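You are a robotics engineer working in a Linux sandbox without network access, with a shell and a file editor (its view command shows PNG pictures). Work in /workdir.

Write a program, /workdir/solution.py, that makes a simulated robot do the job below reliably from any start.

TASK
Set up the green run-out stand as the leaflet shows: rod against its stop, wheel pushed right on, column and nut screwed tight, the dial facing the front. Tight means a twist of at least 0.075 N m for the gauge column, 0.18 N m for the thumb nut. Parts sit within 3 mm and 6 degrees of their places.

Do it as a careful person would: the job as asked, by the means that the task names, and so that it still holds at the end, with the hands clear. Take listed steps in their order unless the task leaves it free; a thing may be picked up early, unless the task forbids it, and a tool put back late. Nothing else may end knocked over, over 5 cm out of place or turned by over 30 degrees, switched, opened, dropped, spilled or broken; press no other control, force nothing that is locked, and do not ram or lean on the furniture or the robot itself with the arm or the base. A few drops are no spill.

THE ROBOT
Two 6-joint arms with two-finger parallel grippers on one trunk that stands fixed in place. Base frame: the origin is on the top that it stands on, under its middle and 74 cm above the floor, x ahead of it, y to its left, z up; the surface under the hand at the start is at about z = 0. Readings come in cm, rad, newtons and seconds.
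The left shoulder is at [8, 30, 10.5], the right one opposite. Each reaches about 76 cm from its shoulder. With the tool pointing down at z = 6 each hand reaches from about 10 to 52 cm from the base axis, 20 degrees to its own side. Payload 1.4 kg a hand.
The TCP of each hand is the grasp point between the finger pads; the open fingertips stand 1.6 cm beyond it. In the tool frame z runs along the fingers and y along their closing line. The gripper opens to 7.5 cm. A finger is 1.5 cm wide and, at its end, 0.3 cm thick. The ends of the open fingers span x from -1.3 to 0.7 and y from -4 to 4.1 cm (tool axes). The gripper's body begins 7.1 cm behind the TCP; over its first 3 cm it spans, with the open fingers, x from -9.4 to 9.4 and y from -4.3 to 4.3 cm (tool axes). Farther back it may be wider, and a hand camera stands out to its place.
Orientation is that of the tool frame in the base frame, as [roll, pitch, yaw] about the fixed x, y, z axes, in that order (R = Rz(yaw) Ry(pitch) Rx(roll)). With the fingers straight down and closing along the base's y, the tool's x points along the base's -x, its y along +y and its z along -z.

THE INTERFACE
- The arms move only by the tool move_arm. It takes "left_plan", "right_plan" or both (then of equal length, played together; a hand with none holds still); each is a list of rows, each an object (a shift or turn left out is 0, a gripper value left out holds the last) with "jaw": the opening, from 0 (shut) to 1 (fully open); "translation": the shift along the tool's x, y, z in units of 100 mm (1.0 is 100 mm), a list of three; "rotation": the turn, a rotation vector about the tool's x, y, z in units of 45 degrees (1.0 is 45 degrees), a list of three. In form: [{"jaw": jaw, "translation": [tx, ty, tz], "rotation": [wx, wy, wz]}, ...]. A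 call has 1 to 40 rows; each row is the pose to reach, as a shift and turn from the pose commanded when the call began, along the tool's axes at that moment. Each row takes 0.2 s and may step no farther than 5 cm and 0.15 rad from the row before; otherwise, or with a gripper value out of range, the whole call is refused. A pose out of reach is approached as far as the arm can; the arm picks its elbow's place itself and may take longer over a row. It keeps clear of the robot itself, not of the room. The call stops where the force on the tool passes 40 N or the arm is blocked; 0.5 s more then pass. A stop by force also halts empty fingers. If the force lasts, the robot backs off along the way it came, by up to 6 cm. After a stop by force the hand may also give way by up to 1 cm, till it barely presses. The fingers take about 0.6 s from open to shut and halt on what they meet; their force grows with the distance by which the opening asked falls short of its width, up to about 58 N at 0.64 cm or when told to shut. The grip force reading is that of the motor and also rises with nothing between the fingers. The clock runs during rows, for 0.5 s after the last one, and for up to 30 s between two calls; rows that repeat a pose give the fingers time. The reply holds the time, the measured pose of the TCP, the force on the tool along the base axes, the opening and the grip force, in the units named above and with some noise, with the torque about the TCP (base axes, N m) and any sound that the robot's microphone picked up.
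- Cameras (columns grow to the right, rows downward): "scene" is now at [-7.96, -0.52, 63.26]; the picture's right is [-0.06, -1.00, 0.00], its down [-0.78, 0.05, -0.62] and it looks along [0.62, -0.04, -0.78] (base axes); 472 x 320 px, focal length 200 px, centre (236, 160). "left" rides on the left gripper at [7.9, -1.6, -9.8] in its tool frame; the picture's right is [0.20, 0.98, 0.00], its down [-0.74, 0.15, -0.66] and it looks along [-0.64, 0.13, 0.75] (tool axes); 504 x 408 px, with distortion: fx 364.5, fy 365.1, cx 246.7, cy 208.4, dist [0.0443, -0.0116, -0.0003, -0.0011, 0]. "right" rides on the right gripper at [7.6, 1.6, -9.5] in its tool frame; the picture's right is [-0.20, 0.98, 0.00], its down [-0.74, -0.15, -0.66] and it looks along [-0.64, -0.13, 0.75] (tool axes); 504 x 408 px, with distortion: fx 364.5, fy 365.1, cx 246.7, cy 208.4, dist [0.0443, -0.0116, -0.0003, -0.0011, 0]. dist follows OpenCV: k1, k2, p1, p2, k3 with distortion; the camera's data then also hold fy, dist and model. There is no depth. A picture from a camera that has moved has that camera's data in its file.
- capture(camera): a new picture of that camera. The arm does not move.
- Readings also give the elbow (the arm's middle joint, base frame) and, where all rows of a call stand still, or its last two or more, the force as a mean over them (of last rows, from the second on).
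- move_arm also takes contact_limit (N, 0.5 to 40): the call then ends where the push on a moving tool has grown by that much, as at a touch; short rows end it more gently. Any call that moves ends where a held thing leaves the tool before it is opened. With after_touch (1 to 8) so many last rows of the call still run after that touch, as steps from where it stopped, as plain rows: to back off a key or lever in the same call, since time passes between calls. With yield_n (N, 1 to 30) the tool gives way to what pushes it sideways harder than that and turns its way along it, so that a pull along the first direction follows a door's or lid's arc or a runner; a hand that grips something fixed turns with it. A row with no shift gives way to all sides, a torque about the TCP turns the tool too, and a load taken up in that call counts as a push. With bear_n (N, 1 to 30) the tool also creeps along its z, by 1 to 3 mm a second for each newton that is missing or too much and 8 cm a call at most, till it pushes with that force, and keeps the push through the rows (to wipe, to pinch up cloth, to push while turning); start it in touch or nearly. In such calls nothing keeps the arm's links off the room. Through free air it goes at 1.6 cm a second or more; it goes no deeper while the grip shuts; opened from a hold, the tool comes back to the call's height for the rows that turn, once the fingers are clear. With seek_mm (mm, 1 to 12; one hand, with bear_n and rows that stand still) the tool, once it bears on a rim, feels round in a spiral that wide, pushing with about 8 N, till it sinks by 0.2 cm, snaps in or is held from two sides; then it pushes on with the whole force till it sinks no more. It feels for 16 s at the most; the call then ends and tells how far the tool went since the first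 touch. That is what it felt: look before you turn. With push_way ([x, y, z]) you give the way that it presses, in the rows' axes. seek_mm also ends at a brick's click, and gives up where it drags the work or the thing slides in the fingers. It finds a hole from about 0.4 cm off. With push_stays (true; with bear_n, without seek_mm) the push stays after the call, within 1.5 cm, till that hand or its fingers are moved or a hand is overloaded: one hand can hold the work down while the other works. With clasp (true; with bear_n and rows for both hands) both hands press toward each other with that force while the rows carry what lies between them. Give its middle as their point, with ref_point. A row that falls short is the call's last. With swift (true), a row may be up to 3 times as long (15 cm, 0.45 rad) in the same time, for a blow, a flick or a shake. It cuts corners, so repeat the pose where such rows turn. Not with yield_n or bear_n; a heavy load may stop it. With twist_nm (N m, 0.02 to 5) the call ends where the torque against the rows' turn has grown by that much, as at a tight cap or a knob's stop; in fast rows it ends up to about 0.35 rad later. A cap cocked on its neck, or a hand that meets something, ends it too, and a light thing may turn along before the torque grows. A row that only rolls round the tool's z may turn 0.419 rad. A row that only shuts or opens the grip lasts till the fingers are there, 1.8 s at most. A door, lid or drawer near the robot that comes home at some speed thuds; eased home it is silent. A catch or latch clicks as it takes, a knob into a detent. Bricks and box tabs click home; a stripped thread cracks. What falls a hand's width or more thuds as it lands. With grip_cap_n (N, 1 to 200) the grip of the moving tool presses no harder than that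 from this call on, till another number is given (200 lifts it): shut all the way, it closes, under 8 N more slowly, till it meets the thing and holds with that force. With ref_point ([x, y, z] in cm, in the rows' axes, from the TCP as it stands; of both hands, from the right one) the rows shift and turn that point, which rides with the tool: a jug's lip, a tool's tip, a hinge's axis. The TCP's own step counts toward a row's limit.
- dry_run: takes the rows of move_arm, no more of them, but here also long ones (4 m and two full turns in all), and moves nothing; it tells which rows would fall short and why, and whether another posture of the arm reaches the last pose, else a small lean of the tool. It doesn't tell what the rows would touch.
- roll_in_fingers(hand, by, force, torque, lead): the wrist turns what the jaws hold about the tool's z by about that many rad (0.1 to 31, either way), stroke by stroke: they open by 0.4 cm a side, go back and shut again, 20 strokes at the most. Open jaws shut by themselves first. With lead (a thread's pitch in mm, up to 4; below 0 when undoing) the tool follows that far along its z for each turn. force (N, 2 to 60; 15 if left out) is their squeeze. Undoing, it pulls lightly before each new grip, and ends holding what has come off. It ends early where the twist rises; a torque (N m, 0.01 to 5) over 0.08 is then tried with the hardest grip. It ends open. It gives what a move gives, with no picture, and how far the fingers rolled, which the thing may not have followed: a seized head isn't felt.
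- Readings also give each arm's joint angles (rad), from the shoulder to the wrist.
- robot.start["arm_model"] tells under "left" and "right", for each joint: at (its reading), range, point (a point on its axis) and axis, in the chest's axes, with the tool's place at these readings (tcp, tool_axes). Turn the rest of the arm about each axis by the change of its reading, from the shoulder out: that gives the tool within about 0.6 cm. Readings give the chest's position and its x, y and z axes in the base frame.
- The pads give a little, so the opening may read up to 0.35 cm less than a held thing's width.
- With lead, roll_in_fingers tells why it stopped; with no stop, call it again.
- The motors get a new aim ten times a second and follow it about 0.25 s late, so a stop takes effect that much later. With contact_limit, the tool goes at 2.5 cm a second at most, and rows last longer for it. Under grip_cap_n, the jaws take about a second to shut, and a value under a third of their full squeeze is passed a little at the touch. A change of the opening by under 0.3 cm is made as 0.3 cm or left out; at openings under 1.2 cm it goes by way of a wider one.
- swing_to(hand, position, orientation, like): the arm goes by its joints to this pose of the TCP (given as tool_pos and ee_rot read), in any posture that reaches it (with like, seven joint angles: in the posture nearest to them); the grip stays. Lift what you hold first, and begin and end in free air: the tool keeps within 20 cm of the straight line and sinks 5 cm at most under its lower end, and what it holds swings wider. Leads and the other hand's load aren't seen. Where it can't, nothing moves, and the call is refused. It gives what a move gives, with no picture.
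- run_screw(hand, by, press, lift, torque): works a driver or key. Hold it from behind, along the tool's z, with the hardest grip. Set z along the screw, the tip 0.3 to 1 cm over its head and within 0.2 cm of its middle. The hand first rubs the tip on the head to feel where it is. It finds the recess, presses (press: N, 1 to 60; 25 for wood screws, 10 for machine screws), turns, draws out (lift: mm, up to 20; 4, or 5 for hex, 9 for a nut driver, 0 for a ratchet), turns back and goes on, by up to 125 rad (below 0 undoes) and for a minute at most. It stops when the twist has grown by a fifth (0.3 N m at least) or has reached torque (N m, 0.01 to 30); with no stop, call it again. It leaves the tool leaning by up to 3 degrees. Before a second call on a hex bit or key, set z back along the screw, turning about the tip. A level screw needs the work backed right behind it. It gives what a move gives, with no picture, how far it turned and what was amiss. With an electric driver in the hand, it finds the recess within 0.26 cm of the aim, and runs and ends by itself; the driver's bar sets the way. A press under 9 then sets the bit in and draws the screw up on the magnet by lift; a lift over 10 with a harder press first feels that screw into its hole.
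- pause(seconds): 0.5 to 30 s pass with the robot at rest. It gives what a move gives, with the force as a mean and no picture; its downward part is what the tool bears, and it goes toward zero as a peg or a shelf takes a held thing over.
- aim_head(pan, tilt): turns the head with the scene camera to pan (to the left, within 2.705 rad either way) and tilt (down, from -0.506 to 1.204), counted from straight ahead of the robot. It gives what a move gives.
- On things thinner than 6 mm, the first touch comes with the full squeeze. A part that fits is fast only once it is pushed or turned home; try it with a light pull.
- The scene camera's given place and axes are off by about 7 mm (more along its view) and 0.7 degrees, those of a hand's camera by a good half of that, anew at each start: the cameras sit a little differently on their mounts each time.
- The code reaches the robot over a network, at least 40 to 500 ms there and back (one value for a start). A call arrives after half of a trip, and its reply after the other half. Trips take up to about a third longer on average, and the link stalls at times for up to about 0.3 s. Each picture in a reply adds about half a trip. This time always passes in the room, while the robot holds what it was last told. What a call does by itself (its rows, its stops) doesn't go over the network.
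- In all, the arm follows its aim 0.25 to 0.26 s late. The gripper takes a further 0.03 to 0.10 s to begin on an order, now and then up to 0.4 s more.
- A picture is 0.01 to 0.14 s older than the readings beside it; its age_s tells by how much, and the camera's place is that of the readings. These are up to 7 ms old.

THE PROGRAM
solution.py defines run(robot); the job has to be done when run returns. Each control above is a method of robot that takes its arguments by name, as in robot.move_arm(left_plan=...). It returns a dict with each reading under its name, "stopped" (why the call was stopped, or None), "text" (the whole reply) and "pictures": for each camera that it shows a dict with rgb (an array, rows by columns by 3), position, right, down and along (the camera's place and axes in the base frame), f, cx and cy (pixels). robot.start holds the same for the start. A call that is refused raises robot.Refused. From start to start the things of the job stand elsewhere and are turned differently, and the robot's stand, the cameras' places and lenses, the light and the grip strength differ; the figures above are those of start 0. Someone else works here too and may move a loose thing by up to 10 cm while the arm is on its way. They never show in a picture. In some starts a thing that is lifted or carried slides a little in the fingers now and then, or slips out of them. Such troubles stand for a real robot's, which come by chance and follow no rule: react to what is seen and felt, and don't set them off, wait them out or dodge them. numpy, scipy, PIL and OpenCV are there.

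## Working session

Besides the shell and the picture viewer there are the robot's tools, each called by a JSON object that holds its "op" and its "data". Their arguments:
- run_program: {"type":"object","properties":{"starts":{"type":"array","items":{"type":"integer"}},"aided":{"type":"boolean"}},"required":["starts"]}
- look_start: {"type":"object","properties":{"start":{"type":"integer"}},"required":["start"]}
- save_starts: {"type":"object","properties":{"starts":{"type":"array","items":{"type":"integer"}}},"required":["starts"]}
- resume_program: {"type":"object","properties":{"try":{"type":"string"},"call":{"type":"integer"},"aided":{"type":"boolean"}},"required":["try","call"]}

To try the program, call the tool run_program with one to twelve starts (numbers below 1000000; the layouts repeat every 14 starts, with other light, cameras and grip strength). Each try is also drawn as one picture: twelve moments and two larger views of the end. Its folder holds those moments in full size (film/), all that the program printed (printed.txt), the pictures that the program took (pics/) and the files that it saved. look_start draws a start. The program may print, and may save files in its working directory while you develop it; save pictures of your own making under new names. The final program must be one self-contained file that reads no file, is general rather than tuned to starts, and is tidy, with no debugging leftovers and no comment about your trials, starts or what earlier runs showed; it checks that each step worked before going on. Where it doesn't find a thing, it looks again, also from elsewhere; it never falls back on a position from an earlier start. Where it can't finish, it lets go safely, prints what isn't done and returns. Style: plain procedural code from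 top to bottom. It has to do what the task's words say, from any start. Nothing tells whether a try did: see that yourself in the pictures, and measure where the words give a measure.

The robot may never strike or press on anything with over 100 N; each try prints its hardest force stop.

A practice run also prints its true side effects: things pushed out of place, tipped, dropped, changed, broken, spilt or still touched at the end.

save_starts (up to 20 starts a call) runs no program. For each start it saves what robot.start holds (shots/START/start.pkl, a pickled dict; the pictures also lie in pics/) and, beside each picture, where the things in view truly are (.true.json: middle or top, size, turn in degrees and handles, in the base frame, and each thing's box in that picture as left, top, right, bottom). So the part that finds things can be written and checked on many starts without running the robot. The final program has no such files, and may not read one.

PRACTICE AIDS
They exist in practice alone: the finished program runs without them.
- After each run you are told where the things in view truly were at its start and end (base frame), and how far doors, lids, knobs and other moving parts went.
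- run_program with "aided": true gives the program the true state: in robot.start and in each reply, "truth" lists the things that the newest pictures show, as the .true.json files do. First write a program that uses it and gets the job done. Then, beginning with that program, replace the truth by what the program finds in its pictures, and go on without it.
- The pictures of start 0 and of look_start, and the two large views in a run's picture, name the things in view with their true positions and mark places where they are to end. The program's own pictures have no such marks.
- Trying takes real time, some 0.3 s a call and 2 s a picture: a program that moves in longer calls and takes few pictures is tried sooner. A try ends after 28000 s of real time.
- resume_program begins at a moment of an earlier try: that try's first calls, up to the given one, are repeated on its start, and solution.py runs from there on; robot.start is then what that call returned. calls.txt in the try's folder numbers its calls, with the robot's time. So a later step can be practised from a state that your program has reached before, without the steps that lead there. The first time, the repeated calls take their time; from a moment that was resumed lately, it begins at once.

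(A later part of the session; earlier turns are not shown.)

```bash
cd /workdir; ls; wc -l src/*.py; cat src/s1*.py
```

```text
build.py
dev
lib.py
pics
runs
shots
solution.py
src
start0
tmp
  164 src/s1_frames.py
  179 src/s2_shapes.py
   91 src/s3_parts.py
  177 src/s4_vision.py
  216 src/s5_motion.py
  215 src/s6_calibrate.py
  152 src/s7_find.py
  176 src/s8a_plan.py
    9 src/s9_main.py
 1379 total
"""Set up the run-out stand as its leaflet shows.

The hand cameras find the stand, and the stand then serves as the target that
calibrates both arms. Every part is found by matching its edges, picked up, measured
in the hand, steered onto its seat under both cameras and checked there.

Lengths are in cm. Poses are 4 x 4 matrices in the stand's frame: the origin is on
the table under the middle of the steel plate, x runs to the back, y to the left.
"""
import cv2
import numpy as np
from scipy.spatial import ConvexHull
from scipy.spatial.transform import Rotation

cv2.setNumThreads(1)
X, Y, Z = np.eye(3)
SAME = np.eye(4)
SIDE = {"left": 1.0, "right": -1.0}
OTHER = {"left": "right", "right": "left"}
RANDOM = np.random.default_rng(0)


class Trouble(Exception):
    """A step did not go as planned."""


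# ---------------------------------------------------------------- poses

def frame(axes=np.eye(3), place=(0, 0, 0)):
    axes, place = np.asarray(axes, float), np.asarray(place, float)
    pose = np.zeros(np.broadcast_shapes(axes.shape[:-2], place.shape[:-1]) + (4, 4))
    pose[..., :3, :3], pose[..., :3, 3], pose[..., 3, 3] = axes, place, 1
    return pose


def at(x, y, z=0):
    return frame(place=np.stack(np.broadcast_arrays(x, y, z), -1))


def turn(axis, angle):
    """The turn about a unit axis, for one angle or many."""
    angle = np.asarray(angle, float)[..., None, None]
    x, y, z = axis
    cross = np.array([[0, -z, y], [z, 0, -x], [-y, x, 0]])
    return frame(np.eye(3) + np.sin(angle) * cross + (1 - np.cos(angle)) * (cross @ cross))


def inv(pose):
    axes = np.swapaxes(pose[..., :3, :3], -1, -2)
    return frame(axes, -(axes @ pose[..., :3, 3:])[..., 0])


def apply(pose, points):
    points = np.asarray(points)
    place = pose[..., None, :3, 3] if pose.ndim > 2 and points.ndim > 1 else pose[..., :3, 3]
    return points @ np.swapaxes(pose[..., :3, :3], -1, -2) + place


def twist(step):
    """The pose that shifts by step[:3] and turns by the rotation vector step[3:]."""
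    step = np.asarray(step, float)
    return frame(Rotation.from_rotvec(step[..., 3:6]).as_matrix(), step[..., :3])


def untwist(pose):
    return np.concatenate([pose[..., :3, 3], Rotation.from_matrix(pose[..., :3, :3]).as_rotvec()], -1)


def length(vectors):
    return np.linalg.norm(vectors, axis=-1)


def unit(vectors):
    return vectors / np.maximum(length(vectors), 1e-12)[..., None]


def grid(*axes):
    return np.stack(np.meshgrid(*axes, indexing="ij"), -1).reshape(-1, len(axes))


def around(count):
    return np.arange(count) * 2 * np.pi / count


def between(start, end, count):
    """Poses on the straight way from start to end, the end included."""
    share = np.arange(1, count + 1)[:, None] / count
    return start @ twist(share * untwist(inv(start) @ end))


# ---------------------------------------------------------------- the arms' joints

LOW = np.array([-2.583, -1.536, 0.39, -1.536, 0.035, -2.059])
HIGH = np.array([3.019, 2.059, 3.054, 1.536, 3.107, 2.059])
UPPER_ARM, FOREARM, WRIST, TOOL = 26.4, (-6, 0, 24.5), 7.4, (4.4, 0, 16.63)
DOWN = frame(np.diag([-1.0, 1, -1]))

ARM = {}  # for each hand: its calibration, its last readings and what it holds


def chain(hand, q):
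    """The frames of the links and of the tool, seen from the arm's foot."""
    side = SIDE[hand]
    links = [at(0, 0, 10.5) @ turn(Z, -side * q[..., 0])]
    for offset, axis, angle in (((2, 0, 0), Y, q[..., 1]), ((0, 0, UPPER_ARM), Y, q[..., 2]),
                                (FOREARM, Y, q[..., 3]), ((0, 0, WRIST), X, side * (np.pi / 2 - q[..., 4])),
                                ((0, 0, 0), Z, -side * q[..., 5])):
        links.append(links[-1] @ at(*offset) @ turn(axis, angle))
    return links + [links[-1] @ at(*TOOL)]


def solve(hand, pose):
    """The joint angles for a tool pose seen from the arm's foot; a straight elbow if it is too far."""
    side = SIDE[hand]
    wrist = pose[..., :3, 3] - pose[..., :3, :3] @ np.array(TOOL) - (0, 0, 10.5)
    swing = np.arctan2(wrist[..., 1], wrist[..., 0])
    local = turn(Z, -swing) @ pose
    pitch = np.arctan2(local[..., 0, 2], local[..., 2, 2]) % (2 * np.pi)
    lean = -np.arcsin(np.clip(local[..., 1, 2], -1, 1))
    rest = turn(X, -lean) @ turn(Y, -pitch) @ local
    out = length(wrist[..., :2]) - 2 - WRIST * np.sin(pitch)
    up = wrist[..., 2] - WRIST * np.cos(pitch)
    first, second = UPPER_ARM, length(FOREARM)
    bend = np.arccos(np.clip((out ** 2 + up ** 2 - first ** 2 - second ** 2) / (2 * first * second), -1, 1))
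    shoulder = np.arctan2(out, up) - np.arctan2(second * np.sin(bend), first + second * np.cos(bend))
    elbow = bend + np.arctan2(-FOREARM[0], FOREARM[2])
    return np.stack([-side * swing, shoulder, elbow, pitch - shoulder - elbow, np.pi / 2 - side * lean,
                     -side * np.arctan2(rest[..., 1, 0], rest[..., 0, 0])], -1)


def foot(hand):
    return at(6, 30 * SIDE[hand])


def tool_at(hand, q):
    """Where the tool truly is when the joints read q."""
    arm = ARM[hand]
    return arm["foot"] @ chain(hand, q + arm["offset"])[-1] @ arm["tip"]


def joints_for(hand, pose):
    """What the joints read when the tool truly is at a pose."""
    arm = ARM[hand]
    return solve(hand, inv(arm["foot"]) @ pose @ inv(arm["tip"])) - arm["offset"]


def true_joints(hand, q):
    """How the arm stands on its true base when the joints read q."""
    arm = ARM[hand]
    return solve(hand, inv(arm["base"]) @ arm["foot"] @ chain(hand, q + arm["offset"])[-1])


def leeway(hand, q):
    """How far the joints are from the nearest limit, as read and in truth, and the wrist from over the foot."""
    both = np.array([q, true_joints(hand, q)])
    shoulder, elbow, pitch = np.moveaxis(np.cumsum(both[..., 1:4], -1), -1, 0)
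    out = 2 + UPPER_ARM * np.sin(shoulder) + FOREARM[2] * np.sin(elbow) + FOREARM[0] * np.cos(elbow) + WRIST * np.sin(pitch)
    return np.minimum(np.minimum(both - LOW, HIGH - both).min(-1), (out - 8) / 40).min(0)


def tool(hand):
    return tool_at(hand, ARM[hand]["q"])
```

```bash
cd /workdir; cat src/s2*.py src/s3*.py
```

```text
# ---------------------------------------------------------------- shapes
# A shape holds points on its edges with their directions, cones whose outlines
# depend on the viewpoint, and convex solids that hide things and are in the way.

def shape(points=(), directions=(), faces=np.zeros(6), cones=(), solids=(), pose=SAME):
    points = apply(pose, np.reshape(points, (-1, 3)))
    planes, bounds = [], []
    for corners in (apply(pose, solid) for solid in solids):
        sides = ConvexHull(corners).equations
        sides = sides[np.unique(sides.round(4) + 0, axis=0, return_index=True)[1]]
        planes.append(np.resize(sides, (20, 4)))
        middle = (corners.min(0) + corners.max(0)) / 2
        bounds.append([*middle, length(corners - middle).max()])
    cones = [[*apply(pose, z0 * Z), *apply(pose, z1 * Z), r0, r1] for r0, z0, r1, z1 in cones]
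    return {"points": points, "directions": np.reshape(directions, (-1, 3)) @ pose[:3, :3].T,
            "faces": np.tile(faces, (len(points), 1)), "cones": np.reshape(cones, (-1, 8)),
            "planes": np.reshape(planes, (-1, 20, 4)), "bounds": np.reshape(bounds, (-1, 4))}


def join(*shapes):
    return {key: np.concatenate([each[key] for each in shapes]) for key in shapes[0]}


def solids(form, pose=SAME):
    """The solids of a shape that stands at a pose."""
    return {"planes": form["planes"] @ inv(pose),
            "bounds": np.c_[apply(pose, form["bounds"][:, :3]), form["bounds"][:, 3]]}


def line(start, end, step=0.3, faces=np.zeros(6)):
    """A straight edge. Given the normals of its two faces, it counts only as an outline."""
    way = np.subtract(end, start)
    count = max(1, int(round(length(way), 1) / step + 0.01))
    return shape(start + np.outer((np.arange(count) + 0.5) / count, way), np.tile(unit(way), (count, 1)), faces)


def circle(radius, z, count):
    return apply(turn(Z, around(count)), (radius, 0, z))


def ring(radius, z, pose=SAME):
    count = int(np.clip(round(radius, 1) * 20 + 0.1, 12, 48))
    return shape(circle(radius, z, count), np.cross(Z, circle(1, 0, count)), pose=pose)


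def lathe(profile, pose=SAME, smooth=()):
    """A turned body from (radius, z) pairs; those listed as smooth show no ring."""
    cones = [(*a, *b) for a, b in zip(profile, profile[1:]) if abs(a[1] - b[1]) > 1e-6]
    bodies = [np.r_[circle(0.98 * r0, z0, 16), circle(0.98 * r1, z1, 16)] for r0, z0, r1, z1 in cones]
    rings = [ring(radius, z, pose) for i, (radius, z) in enumerate(profile) if i not in smooth]
    return join(shape(cones=cones, solids=bodies, pose=pose), *rings)


def prism(outline, z0, z1, pose=SAME, step=0.3, pieces=(slice(None),)):
    """An outline drawn out along z; pieces name the corners of its convex parts."""
    low, high = (apply(pose, [(*corner, z) for corner in outline]) for z in (z0, z1))
    pairs = [*zip(low, np.roll(low, 1, 0)), *zip(high, np.roll(high, 1, 0)), *zip(low, high)]
    return join(shape(solids=[np.r_[low[i], high[i]] for i in pieces]), *[line(a, b, step) for a, b in pairs])


def box(x0, x1, y0, y1, z0, z1, pose=SAME, step=0.3):
    return prism([(x0, y0), (x1, y0), (x1, y1), (x0, y1)], z0, z1, pose, step)


def slab(x, half_x, half_y, height, chamfer):
    """A plate on the table with chamfered edges."""
    edges, corners = [], []
    for out, far, wide in ((X, half_x, half_y), (-X, half_x, half_y), (Y, half_y, half_x), (-Y, half_y, half_x)):
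        along = np.cross(Z, out) * (wide - chamfer)
        for reach, z, faces in ((far - chamfer, height, np.r_[Z, out + Z]), (far, height - chamfer, np.r_[out + Z, out]),
                                (far, chamfer, np.r_[out, out - Z])):
            middle = x * X + reach * out + z * Z
            edges.append(line(middle - along, middle + along, 0.6, faces))
            corners += [middle - along, middle + along]
    return join(shape(solids=[corners]), *edges)


def edges(form, eye):
    """Edge points and directions of a shape seen from eye (in the shape's frame), outlines included."""
    points, directions = [form["points"]], [form["directions"]]
    for cone in form["cones"]:
        low, high, (r0, r1) = cone[:3], cone[3:6], cone[6:]
        height, axis = length(high - low), unit(high - low)
        level = (eye - low) @ axis
        out = eye - low - level * axis
        near = np.clip((r0 + (r1 - r0) * level / height) / max(length(out), 1e-6), -1, 1)
        count = max(1, int(round(height, 1) / 0.25 + 0.01))
        for side in (1, -1):
            radial = near * unit(out) + side * np.sqrt(1 - near ** 2) * np.cross(axis, unit(out))
            start, end = low + r0 * radial, high + r1 * radial
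            points.append(start + np.outer((np.arange(count) + 0.5) / count, end - start))
            directions.append(np.tile(unit(end - start), (count, 1)))
    return np.concatenate(points), np.concatenate(directions)


def hidden(bodies, eye, points, slack=0.1):
    """Which points lie behind more than a sliver of any solid."""
    ways, far = unit(points - eye), length(points - eye)
    centres, radii = bodies["bounds"][:, :3] - eye, bodies["bounds"][:, 3]
    along = ways @ centres.T
    ray, body = np.nonzero(((centres ** 2).sum(1) - along ** 2 < radii ** 2) & (along - radii < far[:, None]))
    outside = (bodies["planes"] @ np.r_[eye, 1])[body]
    rate = np.einsum("nkj,nj->nk", bodies["planes"][body, :, :3], ways[ray])
    cross = -outside / np.where(np.abs(rate) < 1e-7, 1e-7, rate)
    enter = np.where(rate <= -1e-7, cross, 0).max(1, initial=0)
    leave = np.where(rate > -1e-7, cross, 1e9).min(1, initial=1e9)
    result = np.zeros(len(points), bool)
    result[ray[np.minimum(leave, far[ray]) - enter > slack]] = True
    return result


def gaps(bodies, points, radii, most=3.0):
    """For each ball, the distance to the nearest solid, counted up to most."""
    flat, sizes = points.reshape(-1, 3), np.broadcast_to(radii, points.shape[:-1]).ravel()
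    result, squares = np.full(len(flat), most), (flat ** 2).sum(1)
    low, high = flat.min(0) - sizes.max() - most, flat.max(0) + sizes.max() + most
    for planes, (*centre, radius) in zip(bodies["planes"], bodies["bounds"]):
        if length(np.clip(centre, low, high) - centre) < radius:
            near = np.nonzero(squares - 2 * flat @ centre + np.dot(centre, centre) < (sizes + radius + most) ** 2)[0]
            distance = (planes[:, :3] @ flat[near].T + planes[:, 3:]).max(0) - sizes[near]
            result[near] = np.minimum(result[near], distance)
    return result.reshape(points.shape[:-1])


# ---------------------------------------------------------------- the robot's body

OPEN, NARROW = 7.5, 0.6
# Sections of a finger: z, from x, to x, thickness.
FINGER = np.array([(1.6, -0.45, 0.59, 0.28), (0.16, -1.75, 0.6, 0.53), (-1.2, -2.97, 0.61, 0.76),
                   (-3.3, -5, 0.63, 1.65), (-5.2, -9.4, 0.7, 2.4), (-7.1, -9.4, 0.95, 2.4)])
FINGER_SOLID = shape(solids=[[(x, y, z) for z, x0, x1, thick in FINGER[i:i + 2] for x in (x0 - 0.1, x1 + 0.05)
                              for y in (-0.03, thick + 0.08)] for i in range(5)])
MIRROR = frame(np.diag([1.0, -1, 1]))
BALL_SIDES = unit(ConvexHull([np.roll((0, a, b * 1.618), k) for a in (1, -1) for b in (1, -1)
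                              for k in range(3)]).equations[:, :3])
# Balls (x, y, z, radius) in the frames of the links; the last ones, in the left tool's frame.
LINK_BALLS = {0: [(0, 0, -8, 3.8), (1, 0, -1, 5)],
              1: [(0, 0, z, 4.3) for z in (5, 10.5, 16, 21.5)],
              2: [(0, 0, 0, 5.2)] + [(-6, 0, z, 3.8) for z in (2, 7, 12, 16.5, 21, 24.5)],
              3: [(-2, 0, 3.7, 3.8), (-3, 0, 7.4, 3.8), (1, 0, 7.4, 3.8)],
              6: [(-4.4, 0, -12.5, 3.5), (0.5, 0, -11.5, 1.6), (3, -0.6, -12, 1.4), (5.5, -1.2, -12, 1.4)]
              + [(x, y, -9, 2.1) for x in (-7.5, -4.4, -1.2) for y in (-3.9, -1.3, 1.3, 3.9)]
              + [(x, y, z, 1.55) for x, z in ((9.4, -10), (7.8, -11.4)) for y in (-2.8, -0.7)]}
SHOULDER_BALLS, CAMERA_BALLS = 6, 4


def section_balls(z):
    x0, x1, thick = (np.interp(-z, -FINGER[:, 0], FINGER[:, i]) for i in (1, 2, 3))
    count = int((x1 - x0 - thick) / max(0.55, 0.75 * thick)) + 2
    return [(x, side * thick / 2, z, thick / 2) for x in np.linspace(x0 + thick / 2, x1 - thick / 2, count) for side in (1, -1)]


FINGER_BALLS = np.concatenate([section_balls(z) for z in (1.45, 0.95, 0.35, -0.35, -1.2, -2.1, -3.1, -4.2, -5.8)])


def finger_balls(opening):
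    """Centres, in the tool's frame, of the balls that make up the fingers, for one opening or many."""
    return FINGER_BALLS[:, :3] + np.multiply.outer(opening, np.outer(np.sign(FINGER_BALLS[:, 1]), Y / 2))


def arm_balls(hand, q):
    """Centres and radii of the balls that make up an arm, without its fingers."""
    arm = ARM[hand]
    links = [arm["base"] @ link for link in chain(hand, true_joints(hand, q))]
    links[6] = links[6] @ arm["tip"] @ (SAME if hand == "left" else MIRROR)
    centres = [apply(links[i], np.array(balls)[:, :3]) for i, balls in LINK_BALLS.items()]
    return np.concatenate(centres, -2), np.concatenate([np.array(balls)[:, 3] for balls in LINK_BALLS.values()])


def ball_solids(centres, radii):
    offsets = -centres @ BALL_SIDES.T - radii[:, None]
    return {"planes": np.dstack([np.broadcast_to(BALL_SIDES, (len(radii), 20, 3)), offsets]),
            "bounds": np.c_[centres, 1.26 * radii]}


def finger_solids(pose, opening):
    return join(*[solids(FINGER_SOLID, pose @ flip @ at(0, opening / 2)) for flip in (SAME, MIRROR)])


# ---------------------------------------------------------------- the things

PLATE = 2.2
DOWEL = [(0.29, PLATE), (0.29, PLATE + 0.8), (0.17, PLATE + 0.92)]
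STAND_OUTLINE = join(slab(4, 9, 16.5, PLATE, 0.2),
                     *[line((3.4 * a, 10 * b, PLATE), (3.4 * b, -10 * a, PLATE), 0.4) for a in (1, -1) for b in (1, -1)])
STAND = join(STAND_OUTLINE,
             *[lathe(DOWEL, at(x, y), (1,)) for x in (-1.7, 1.7) for y in (-7, 7)],
             lathe([(1.02, PLATE), (1.02, PLATE + 1.53)], at(0, 13.35), (0,)),
             lathe([(0.36, PLATE), (0.36, PLATE + 1.12), (0.26, PLATE + 1.22)], at(7, 0), (1,)),
             lathe([(0.29, PLATE), (0.29, PLATE + 8.9), (0.17, PLATE + 9.1)], at(11.6, 0), (1,)),
             *[join(ring(0.73, 2.25, at(x, y)), shape(solids=[np.r_[circle(0.6, PLATE, 6), circle(0.6, 2.8, 6)]], pose=at(x, y)))
               for x in (-3.9, 11.9) for y in (-15.4, 15.4)])
MAST = lathe([(5.8, 0), (5.8, 5), (4.2, 9), (4.2, 60)])
ARM_PLATE = box(-4, 4, -10.5, 10.5, 0, 0.3)
BEHIND_STAND = box(16, 45, -45, 45, 0, 28)  # kept clear until the leaflet has been found
UPRIGHT = turn(X, np.pi / 2)  # stands a drawing in x and y up into x and z
FLIP = turn(X, np.pi)


def vee(half, height, mouth, apex, thick, pose=SAME, foot=0.0):
    corners = [(half, foot), (half, height), (mouth, height), (0, apex), (-mouth, height), (-half, height), (-half, foot)]
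    return prism(corners, -thick / 2, thick / 2, pose @ UPRIGHT, pieces=([0, 1, 2, 3, 6], [0, 3, 4, 5, 6]))


def frame_lines(y0, y1, v0, v1):
    """A rectangle on the leaflet's sloping face."""
    corners = apply(turn(Y, 0.524), [(0, y0, v0), (0, y1, v0), (0, y1, v1), (0, y0, v1)])
    return join(*[line(corners[i - 1], corners[i], 0.8) for i in range(4)])


def kind(form, colour, middle, skin, rests, step=0.3, twins=(), wobble=0.03, sure=0.5):
    """What is known of a kind of thing.

    Its colour is strongest at middle. The skin lists a colour, points that have it and the way they face.
    Rests are the ways it can lie, step is how finely it is searched for, twins are poses that look alike,
    wobble is how far it may lean, and sure is the likeness that leaves no doubt.
    """
    points = np.concatenate([edges(form, 100 * eye)[0] for eye in np.eye(3) + 0.01])
    hull = points[np.unique((points / 0.5).round(), axis=0, return_index=True)[1]]
    rests = [at(0, 0, -apply(rest, points)[:, 2].min()) @ rest for rest in rests]
    return {"form": form, "hull": hull, "colour": colour, "middle": np.array(middle, float), "skin": skin,
            "rests": rests, "step": step, "twins": twins, "wobble": wobble, "sure": sure}


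FACE = turn(Y, -np.pi / 2)  # from the dial's frame to one whose z leaves its face
VEE = kind(vee(2.8, 4.6, 1.8, 2.8, 2.6), "blue", (0, 0, 2),
           [("blue", grid([-2, -1, 1, 2], [-0.7, 0.7], [0.8, 2.4]), 0 * Z)],
           [SAME, UPRIGHT, turn(Y, np.pi / 2), FLIP])
KIND = {
    "stand": {"form": STAND},
    "unknown": {"form": BEHIND_STAND},
    "leaflet": kind(join(shape(solids=[[(x, y, z) for x, z in ((0.2, 0), (15.4, 26.3), (19.3, 0)) for y in (-21, 21)]]),
                         frame_lines(-21, 21, 0.3, 30.3), frame_lines(-19.7, -10.5, 2.2, 7.2),
                         frame_lines(-10.1, 10.1, 1.05, 27.3), frame_lines(-20.2, 20.2, 9.75, 18.55)),
                    "green", (2.35, -15.1, 4.07), [("green", apply(turn(Y, 0.524), grid([0], [-11.5, -13, -17, -18.5], [5.5, 6.5])), 0 * Z)],
                    [SAME], step=0.6, wobble=0.005),
    "cradle": kind(join(slab(0, 6, 10, 1, 0.2), vee(2.4, 3.3, 1.9, 1.4, 2.4, at(-3.2, -4), 1),
                        *[vee(1.03, 3.15, 0.85, 2.3, 1.2, at(3.5, y), 1) for y in (-7, 7)]),
                   "pale", (0, 0, 1), [("pale", grid([-4, 0], [0, 4, 8], [1]), 0 * Z)], [SAME], step=0.7,
                   twins=[turn(Z, np.pi)], wobble=0.005, sure=0.32),
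    "board": kind(join(slab(0, 6.5, 4, 1, 0.2), lathe([(1.05, 1), (1.05, 2.6)], at(-4, 0)), ring(0.6, 2.6, at(-4, 0)),
                       lathe([(0.95, 1), (0.95, 5.6)], at(3.5, 0)), ring(0.45, 5.6, at(3.5, 0))),
                  "pale", (0, 0, 1), [("pale", grid([-5, 0, 5], [-2.7, 2.7], [1]), 0 * Z)], [SAME], step=0.5,
                  twins=[turn(Z, np.pi)], wobble=0.005),
    "vee": VEE,
    "second vee": VEE,
    "stop": kind(lathe([(0.49, 0), (0.49, 1.5), (0.79, 1.5), (0.79, 4.9), (0.63, 5.1)]), "red", (0, 0, 3.3),
                 [("red", grid([0], [0], [2, 2.6, 3.2, 3.8, 4.4]), 0 * Z)], [SAME, FLIP, UPRIGHT]),
    "rod": kind(lathe([(0.6, 0), (0.6, 21.5), (0.4, 21.5), (0.4, 23.8), (0.2, 24)], smooth=(3,)), "black", (0, 0, 22.8),
                [("black", grid([0], [0], [22, 22.5, 23, 23.5]), 0 * Z)], [UPRIGHT], step=0.4, twins=[at(0, 0, 24) @ FLIP]),
    "wheel": kind(join(lathe([(2, -0.9), (2, 0.9)]), *[ring(radius, z) for radius in (0.52, 0.9) for z in (-0.9, 0.9)]),
                  "black", (0, 0, 0), [("black", circle(1.5, 0, 10), 0 * Z)], [UPRIGHT, SAME]),
    "column": kind(join(lathe([(1.3, 0), (1.3, 2.03), (0.6, 2.03), (0.6, 8.05), (0.38, 8.2), (0.38, 10.1)]), ring(0.4, 0)),
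                   "clutter", (0, 0, 1.5), [], [SAME, turn(X, 1.68)], step=0.35, sure=0.42),
    "sleeve": kind(join(lathe([(1.28, 0), (1.28, 5)]), ring(0.63, 0), ring(0.63, 5)), "yellow", (0, 0, 2.5),
                   [("yellow", np.r_[circle(0.9, 1, 5), circle(0.9, 4, 5)], 0 * Z)], [SAME, UPRIGHT]),
    "arm": kind(join(box(-8.1, 6, -1.1, 1.1, 0, 1.4, step=0.45), *[ring(radius, z, at(x, 0)) for z in (0, 1.4)
                                                          for x, radius in ((-7, 0.42), (0, 0.63), (4.6, 0.34))]),
                "orange", (-1.05, 0, 0.7), [("orange", grid([-7.8, -5, -3, 2, 3.5, 5.5], [-0.6, 0.6], [0.7]), 0 * Z)],
                [SAME, UPRIGHT], step=0.4, twins=[at(-2.1, 0) @ turn(Z, np.pi)]),
    "nut": kind(join(lathe([(1.4, 0), (1.4, 1.6)]), ring(0.43, 0), ring(0.43, 1.6)), "yellow", (0, 0, 0.8),
                [("yellow", circle(0.95, 0.8, 8), 0 * Z)], [SAME, UPRIGHT]),
    "dial": kind(join(lathe([(2.43, -1), (2.6, -0.83), (2.6, 0.88)], FACE), ring(2.66, 1.02, FACE), lathe([(0.28, 2.6), (0.28, 3.4)], smooth=(0,)),
                      lathe([(0.15, -7.6), (0.15, -5.9), (0.39, -5.7), (0.39, -3), (0.7, -3), (0.7, -2.55)], smooth=(0, 1))),
                 "black", (0, 0, 0), [("black", apply(FACE, circle(1.5, -1, 8)), X), ("not black", apply(FACE, circle(1.5, 1, 8)), -X)],
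                 [FACE, inv(FACE), UPRIGHT], twins=np.r_[turn(X, around(48)), turn(X, around(48)) @ turn(Z, np.pi)], wobble=0.3),
}
FIXTURES = ("leaflet", "cradle", "board")
HOMES = {"rod": ("cradle", at(3.5, 12, 3.2) @ UPRIGHT), "wheel": ("cradle", at(-3.2, -4, 4.2) @ UPRIGHT)}
WHERE = {}  # the last known pose of every thing
```

```bash
cd /workdir; cat src/s4*.py src/s5*.py
```

```text
# ---------------------------------------------------------------- pictures

RECENT = []  # the few shots whose filtered images are kept


def filtered(shot, key):
    """A shot's colour gradients (in units of its grain), edge directions or hue, saturation and value."""
    images = shot["images"]
    if not images:
        RECENT.append(images)
        if len(RECENT) > 7:
            RECENT.pop(0).clear()
    if key not in images:
        if key == "gradient":
            smooth = cv2.GaussianBlur(shot["rgb"].astype(np.float32), (0, 0), 0.7)
            gx, gy = cv2.Scharr(smooth, -1, 1, 0, scale=1 / 32), cv2.Scharr(smooth, -1, 0, 1, scale=1 / 32)
            grain = max(float(np.median(length(gx[::4, ::4]))), 0.6)
            images[key] = gx / grain, gy / grain
        elif key == "hsv":
            smooth = cv2.GaussianBlur(shot["rgb"].astype(np.float32) / 255, (0, 0), 0.9)
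            images[key] = cv2.split(cv2.cvtColor(smooth, cv2.COLOR_RGB2HSV))
        elif key == 0:
            gx, gy = filtered(shot, "gradient")
            xx, yy, xy = (np.einsum("ijk,ijk->ij", a, b) for a, b in ((gx, gx), (gy, gy), (gx, gy)))
            images[key] = np.dstack([xx - yy, 2 * xy]) / (xx + yy + 16)[..., None]
        else:
            images[key] = cv2.GaussianBlur(filtered(shot, 0), (0, 0), key)
    return images[key]


HUES = {"green": (125, 180, 0.27), "blue": (208, 255, 0.48), "red": (335, 8, 0.45), "orange": (8, 33, 0.45),
        "yellow": (34, 64, 0.4)}


def coloured(shot, colour):
    """An image that is 1 where the shot has that colour. Black and pale are measured against the table."""
    kept = shot.setdefault("colours", {})
    if colour not in kept:
        hue, saturation, value = filtered(shot, "hsv")
        blueness = saturation * np.cos(np.radians(hue - 215))
        grey = ((saturation < 0.35) & (value > 0.6 * np.percentile(value[::4, ::4], 85)))[:260]
        bright, blue = (np.median(image[:260][grey]) if grey.any() else 0 for image in (value, blueness))
        masks = {name: ((hue - low) % 360 < (high - low) % 360) & (saturation > least) & (value > 0.08)
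                 for name, (low, high, least) in HUES.items()}
        masks["black"] = (value < 0.55 * bright) & (saturation < 0.4)
        masks["not black"] = ~masks["black"]
        masks["pale"] = (value > 0.9 * bright) & (saturation < 0.3) & (value / max(bright, 0.1) + 3 * (blue - blueness) > 1.2)
        strong = filtered(shot, 0) * (length(filtered(shot, 0)) > 0.45)[..., None]
        masks["clutter"] = cv2.GaussianBlur(length(strong), (0, 0), 6) - length(cv2.GaussianBlur(strong, (0, 0), 6)) > 0.08
        kept.update({name: np.packbits(mask, 1) for name, mask in masks.items()})
    return np.unpackbits(kept[colour], 1).astype(np.float32)


def project(shot, points):
    """Pixels of points given in the camera's frame."""
    depth = np.maximum(points[..., 2], 0.5)
    x, y = points[..., 0] / depth, points[..., 1] / depth
    k1, k2, p1, p2 = map(float, shot["dist"][:4])
    r2 = np.minimum(x * x + y * y, 2)
    radial = 1 + r2 * (k1 + k2 * r2)
    return np.stack([shot["f"] * (x * radial + 2 * p1 * x * y + p2 * (r2 + 2 * x * x)) + shot["cx"],
                     shot["fy"] * (y * radial + p1 * (r2 + 2 * y * y) + 2 * p2 * x * y) + shot["cy"]], -1)


def framed(shot, points):
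    """Whether points given in the camera's frame fall inside the picture."""
    pixels = project(shot, points)
    return (points[..., 2] > 2) & (pixels > 3).all(-1) & (pixels < np.array(shot["rgb"].shape[1::-1]) - 4).all(-1)


def sample(image, pixels):
    pixels = pixels.astype(np.float32)
    return cv2.remap(image, pixels[..., 0], pixels[..., 1], cv2.INTER_LINEAR, borderMode=cv2.BORDER_REPLICATE)


def furniture(without=()):
    """The solids of everything known but the arms."""
    feet = [ARM[hand]["base"] for hand in SIDE]
    middle = (feet[0] @ at(-6, -30) + feet[1] @ at(-6, 30)) / 2
    return join(solids(MAST, at(*middle[:2, 3])), *[solids(ARM_PLATE, pose) for pose in feet],
                *[solids(KIND[name]["form"], pose) for name, pose in WHERE.items() if name not in without])


def screens(shot, without=()):
    """The solids that may hide things in a shot."""
    bodies = [furniture(without)]
    for hand, (q, opening) in shot["arms"].items():
        centres, radii = arm_balls(hand, q)
        pose = tool_at(hand, q)
        if hand == shot["hand"]:
            exact = shot["camera"] @ inv(ARM[hand]["mount"])
            centres, radii = apply(exact @ inv(pose), centres[:-CAMERA_BALLS]), radii[:-CAMERA_BALLS]
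            pose = exact
        bodies += [ball_solids(centres, radii), finger_solids(pose, opening)]
    return join(*bodies)


def in_sight(shot, points, bodies):
    """Whether a shot shows these points of the room."""
    seen = framed(shot, apply(inv(shot["camera"]), points))
    seen[seen] = ~hidden(bodies, shot["camera"][:3, 3], points[seen])
    return seen


def outline(shot, form, pose, bodies=None):
    """The edge points that show of a shape at a pose in the camera's frame, their pixels and normals."""
    eye = inv(pose)[:3, 3]
    points, directions = edges(form, eye)
    local = apply(pose, points)
    pixels = project(shot, local)
    along = project(shot, apply(pose, points + 0.01 * directions)) - pixels
    seen = framed(shot, local) & (length(along) > 0.002 * shot["f"] / np.maximum(local[:, 2], 1))
    ways = form["points"] - eye
    seen[:len(ways)] &= (ways * form["faces"][:, :3]).sum(1) * (ways * form["faces"][:, 3:]).sum(1) <= 0
    seen[seen] = ~hidden(form, eye, points[seen])
    if bodies is not None:
        seen[seen] = ~hidden(bodies, shot["camera"][:3, 3], apply(shot["camera"], local[seen]))
    return points[seen], pixels[seen], unit(along[seen])[:, ::-1] * (-1, 1)


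def nearest_edges(shot, pixels, normals, reach):
    """How far along its normal the likeliest edge lies from each pixel, and how strong it is."""
    steps = np.arange(-reach - 1, reach + 1.1, 0.5)
    across = pixels[:, None] + steps[:, None] * normals[:, None]
    along = (normals[:, ::-1] * (1, -1))[:, None]
    gx, gy = (sum(sample(image, across + k * along) for k in (-1.5, 0, 1.5)) / 3 for image in filtered(shot, "gradient"))
    nx, ny = normals[:, None, :1], normals[:, None, 1:]
    power = np.maximum(length(gx * nx + gy * ny) - length(gx * ny - gy * nx), 0)
    inner = power[:, 1:-1]
    score = ((inner >= power[:, :-2]) & (inner > power[:, 2:]) & (inner > 2)) * np.sqrt(inner)
    score = score * np.exp(-(steps[1:-1] / reach) ** 2)
    row, best = np.arange(len(pixels)), score.argmax(1)
    before, peak, after = (power[row, best + k] for k in range(3))
    offset = steps[best + 1] + 0.25 * (before - after) / np.minimum(before - 2 * peak + after, -1e-6)
    return offset, np.where(score[row, best] > 0, peak, 0)


def fit(terms, spread, reaches, x=None):
    """Adjust x, expected within spread of zero, till shapes lie on the edges of shots.

    A term is (shot, shape, function from x to the shape's pose in the camera, solids in the way).
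    Gives x, its information matrix and, for each term, the edge points that fit and that should show.
    """
    prior = np.diag(1 / np.square(spread))
    x = np.zeros(len(prior)) if x is None else x
    for reach in reaches:
        rows, misses, trust, counts = [np.zeros((0, len(x)))], [[]], [[]], []
        for shot, form, place, bodies in terms:
            points, pixels, normals = outline(shot, form, place(x), bodies)
            counts.append(len(points))
            if len(points):
                offset, strength = nearest_edges(shot, pixels, normals, reach)
                moved = project(shot, apply(np.array([place(x + step) for step in 1e-4 * np.eye(len(x))]), points))
                rows.append(((moved - pixels) * normals).sum(2).T / 1e-4)
                misses.append(np.where(strength > 0, -offset, 99))
                trust.append(np.minimum(strength / 8, 1))
        rows, misses, trust = (np.concatenate(each) for each in (rows, misses, trust))
        step = 0 * x
        for share in (2, 3, 4, 4, 5):
            weight = trust / (1 + ((misses + rows @ step) / max(reach / share, 0.5)) ** 2) ** 2 / max(reach / 3, 1) ** 2
            information = rows.T @ (rows * weight[:, None])
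            step = -np.linalg.solve(information + prior, rows.T @ (weight * misses) + prior @ x)
        x = x + step
    good = [each.sum() for each in np.split(np.abs(misses + rows @ step) < 1, np.cumsum(counts)[:-1])]
    return x, information, np.array(good), np.array(counts)


def agreement(shot, form, poses, bodies=None, blur=0):
    """How well a shape's edges match a shot at each of many poses in the camera's frame, all close to the first."""
    points, _, normals = outline(shot, form, poses[0], bodies)
    count = len(points)
    if count < 8:
        return np.zeros(len(poses)), 0
    points, normals = points[::count // 110 + 1], normals[::count // 110 + 1]
    found = sample(filtered(shot, blur), project(shot, apply(poses.astype(np.float32), points.astype(np.float32))))
    wanted = np.c_[normals[:, 0] ** 2 - normals[:, 1] ** 2, 2 * normals[:, 0] * normals[:, 1]]
    return found.reshape(len(poses), -1) @ wanted.ravel().astype(np.float32) / len(points), count
# ---------------------------------------------------------------- moving and looking

LINK = {}  # the robot


def read_pose(reply, hand):
    return frame(Rotation.from_euler("xyz", reply[hand + "_ee_rot"]).as_matrix(), reply[hand + "_tool_pos"])


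def read_camera(picture):
    axes = np.array([picture["right"], picture["down"], picture["along"]]).T
    return frame(Rotation.from_matrix(axes).as_matrix(), picture["position"])


def take_in(reply):
    for hand, arm in ARM.items():
        arm.update(q=solve(hand, inv(foot(hand)) @ read_pose(reply, hand)), opening=reply[hand + "_grip_width"],
                   force=np.array(reply[hand + "_ft_force"]), torque=np.array(reply[hand + "_torque"]))
        if arm["holds"]:
            WHERE[arm["holds"]] = tool(hand) @ arm["grip"]


def snap(hand):
    """A new shot from a hand's camera, taken at rest."""
    for _ in range(3):
        before = tool(hand)
        picture = LINK["robot"].capture(camera=hand)["pictures"][hand]
        ARM[hand]["q"] = solve(hand, inv(foot(hand)) @ read_camera(picture) @ inv(ARM[hand]["given mount"]))
        drift = untwist(inv(before) @ tool(hand))
        DEV.say(" drift", drift) if length(drift[:3]) + 15 * length(drift[3:]) > 0.08 else 0  #dev
        if length(drift[:3]) + 15 * length(drift[3:]) < 0.15:
            break
    shot = {key: picture[key] for key in ("rgb", "f", "cx", "cy")}
    shot.update(fy=picture.get("fy", picture["f"]), dist=picture.get("dist", np.zeros(5)), hand=hand, images={},
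                arms={name: (arm["q"], arm["opening"]) for name, arm in ARM.items()},
                camera=tool(hand) @ ARM[hand]["mount"])
    DEV.shot(shot)  #dev
    return shot


def drive(hand, path, jaw=None, pressing=False, **options):
    """Play joint angles as rows. Unless pressing, the next move starts from where the arm has got to."""
    arm = ARM[hand]
    for first in range(0, len(path), 40):
        part = np.array(path[first:first + 40])
        steps = untwist(inv(chain(hand, arm["aim"])[-1]) @ chain(hand, part)[-1])
        rows = [{"translation": (step[:3] / 10).tolist(), "rotation": (step[3:] / (np.pi / 4)).tolist()} for step in steps]
        if jaw is not None:
            rows = [dict(row, jaw=float(np.clip(jaw / OPEN, 0, 1))) for row in rows]
        reply = LINK["robot"].move_arm(**{hand + "_plan": rows}, **options)
        take_in(reply)
        DEV.moved(hand, part, reply)  #dev
        arm["aim"] = part[-1]
        if reply["stopped"] or "out of reach" in reply["text"]:
            arm["aim"] = arm["q"]
            return reply
    if not pressing:
        arm["aim"] = arm["q"]
    return reply


def glide(hand, pose, step=1.5, rest=1, **options):
    """Move the tool in a straight line."""
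    start = tool_at(hand, ARM[hand]["aim"])
    way = untwist(inv(start) @ pose)
    path = list(joints_for(hand, between(start, pose, int(max(length(way[:3]) / step, length(way[3:]) / 0.1)) + 1)))
    return drive(hand, path + path[-1:] * rest, **options)


def settle(hand, pose, within=0.03, **options):
    """Move the tool to a pose in free air and take out what the soft joints leave."""
    for _ in range(4):
        reply = glide(hand, pose, **options)
        miss = untwist(inv(pose) @ tool(hand))
        if reply["stopped"] or (length(miss[:3]) < within and length(miss[3:]) < within / 6):
            break
    return reply


def set_jaw(hand, opening, **options):
    return drive(hand, [ARM[hand]["aim"]] * 4, jaw=opening, pressing=True, **options)


def body_balls(hand, q, opening, load):
    """Centres and radii of the balls of an arm at many joint angles, with its fingers and its load."""
    centres, radii = arm_balls(hand, q)
    poses = tool_at(hand, q)
    return (np.concatenate([centres, apply(poses, finger_balls(opening)), apply(poses, load)], 1),
            np.r_[radii + 0.5, FINGER_BALLS[:, 3], np.zeros(len(load))])


def spacing(points, sizes, centres, radii):
    """For each of many sets of balls, the least gap to some other balls."""
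    squares = (points ** 2).sum(2)[..., None] - 2 * points @ centres.T + (centres ** 2).sum(1)
    return (np.sqrt(np.maximum(squares, 0)) - sizes[:, None] - radii).min((1, 2))


def clearance(hand, q, opening, bodies, load=np.zeros((0, 3)), shun=True):
    """The room left round an arm at joint angles q, with points of a load in the tool's frame.

    With shun, the other arm counts as it stands now and wherever it is booked to go.
    """
    centres, radii = body_balls(hand, np.atleast_2d(q), opening, load)
    points, sizes, beyond = centres[:, SHOULDER_BALLS:], radii[SHOULDER_BALLS:], SHOULDER_BALLS + len(LINK_BALLS[2])
    room = np.minimum(gaps(bodies, points, sizes), points[..., 2] - sizes).min(1)
    for ball in range(SHOULDER_BALLS):
        room = np.minimum(room, (length(centres[:, beyond:] - centres[:, ball, None]) - radii[beyond:]).min(1) - radii[ball] + 0.5)
    other = ARM[OTHER[hand]]
    for posture in [other["q"], *other["booked"]][:None if shun else 1]:
        centres, radii = body_balls(OTHER[hand], posture[None], other["opening"], load_of(OTHER[hand])[::4])
        margins = np.where(np.arange(len(radii)) < len(LINK_BALLS[0]), 0, 2.5 if shun else -99)
        room = np.minimum(room, spacing(points, sizes, centres[0], radii + margins))
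    return room


def load_of(hand):
    name = ARM[hand]["holds"]
    return apply(ARM[hand]["grip"], KIND[name]["hull"]) if name else np.zeros((0, 3))


def joint_path(hand, stops, step):
    """Joint angles through some stops, so close that the tool moves by less than step between them."""
    path = []
    for start, end in zip(stops, stops[1:]):
        poses = chain(hand, np.linspace(start, end, 9))[-1]
        moves = untwist(inv(poses[:-1]) @ poses[1:])
        count = int(max(8 * length(moves[:, :3]).max(), 240 * length(moves[:, 3:]).max(), 30 * abs(end - start).max()) / step) + 1
        path += list(np.linspace(start, end, count + 1)[1:])


def route(hand, goal):
    """Stops on a free way to some joint angles; it keeps high, as loose things may have been moved."""
    arm = ARM[hand]
    start, opening, load, bodies = arm["q"], arm["opening"], load_of(hand), furniture((arm["holds"],))
    ends = clearance(hand, [start, goal], opening, bodies, load)
    lowest = np.r_[load, [(0, 0, 1.6), (-9.4, 0, -6.5), (10, 0, -8.5)]]

    def cost(stops):
        path = np.concatenate([np.linspace(a, b, 7) for a, b in zip(stops, stops[1:])])
        poses = tool_at(hand, path)
        low = np.maximum(11.5 - apply(poses, lowest)[..., 2].min(1), 0)
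        return (length(np.diff(path, axis=0)) + 0.02 * length(np.diff(poses[:, :2, 3], axis=0)) * low[1:]).sum()

    def is_free(stops):
        path = joint_path(hand, stops, 2.0)
        away = np.minimum(*[length(path - end) * 5 + min(room, 1) - 0.15 for end, room in zip((start, goal), ends)])
        return (leeway(hand, path).min() > min(leeway(hand, start), 0) - 0.01
                and (clearance(hand, path, opening, bodies, load) > np.minimum(away, 1.5)).all())

    def raised(q):
        lifts = [(0, -a, -b, 0, 0, 0) for a, b in ((0.15, 0), (0.3, 0), (0.1, 0.25), (0.3, 0.3))]
        return [[]] + [[np.clip(q + lift, LOW + 0.1, HIGH - 0.1)] for lift in lifts]

    ways = [[start, *a, *b, goal] for a in raised(start) for b in raised(goal)]
    for attempt in range(4):
        for stops in sorted(ways, key=cost):
            if is_free(stops):
                return stops
        ways = []
        for _ in range(30):
            share = np.sort(RANDOM.uniform(0, 1, (1 + attempt, 1)), 0)
            via = start + share * (goal - start) + RANDOM.normal((0, -0.3, -0.1, 0, 0, 0), 0.35, (1 + attempt, 6))
            ways.append([start, *raised(start)[RANDOM.integers(3)], *np.clip(via, LOW + 0.12, HIGH - 0.12),
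                         *raised(goal)[RANDOM.integers(3)], goal])
    return None


def travel(hand, goal, jaw=None):
    """Take an arm to some joint angles by a free way; whether there was one."""
    stops = route(hand, goal)
    if stops is None:
        DEV.say("no route", hand, goal)  #dev
        return False
    path = list(joint_path(hand, [ARM[hand]["aim"]] + stops[1:], 3.2 if ARM[hand]["holds"] else 4.0))
    before = ([ARM[hand]["aim"]] + path)[-2]
    reply = drive(hand, path[:-1] + [before + share * (goal - before) for share in (0.6, 0.9, 1, 1)], jaw=jaw)
    if reply["stopped"]:
        raise Trouble(f"the {hand} arm was stopped on its way: {reply['stopped']}")
    return True


def park(hand):
    """Draw an arm back to its own side, high above the table."""
    for swing in (0.0, -0.4, -0.8, -1.3, 0.4):
        goal = np.array([swing, -0.35, 1.45, 1.3, np.pi / 2, 0])
        room = clearance(hand, goal, ARM[hand]["opening"], furniture((ARM[hand]["holds"],)), load_of(hand))[0]
        if room > 2 and (length(goal - ARM[hand]["q"]) < 0.1 or travel(hand, goal)):
            return


def viewpoints(hand, targets, near, far, steep, lowest, opening=NARROW, most=60):
    """Random joint angles, in reach and clear of things, from which the camera faces one of some targets.

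    The target shows just past the fingertips, under a slope whose sine is at least steep.
    """
    count, targets = 6000, np.atleast_2d(targets)
    targets = targets[RANDOM.integers(len(targets), size=count)]
    way = targets - ARM[hand]["foot"][:3, 3]
    swing, lean, pitch, spin = RANDOM.uniform((-0.8, -0.8, -0.7, -2), (0.8, 0.8, 0.9, 2), (count, 4)).T
    poses = turn(Z, np.arctan2(way[:, 1], way[:, 0]) + swing) @ turn(X, lean) @ turn(Y, -pitch) @ DOWN @ turn(Z, spin)
    spot = apply(ARM[hand]["mount"], RANDOM.uniform(near, far, (count, 1)) * unit(np.array([0, -0.27, 1])))
    poses[:, :3, 3] = targets - (poses[:, :3, :3] @ spot[..., None])[..., 0]
    slope = unit((poses @ ARM[hand]["mount"])[:, :3, 3] - targets)[:, 2]
    q = joints_for(hand, poses[(slope > steep) & (poses[:, 2, 3] > lowest)])
    q = q[leeway(hand, q) > 0.06][:2 * most]
    return q[clearance(hand, q, opening, furniture()) > 2][:most] if len(q) else q


def pretend(hand, q, shot, opening=None):
    """What a shot like this one would cover if it were taken at other joint angles."""
    arms = {name: (arm["q"], arm["opening"]) for name, arm in ARM.items()}
    arms[hand] = q, ARM[hand]["opening"] if opening is None else opening
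    return dict(shot, hand=hand, arms=arms, camera=tool_at(hand, q) @ ARM[hand]["mount"])
```

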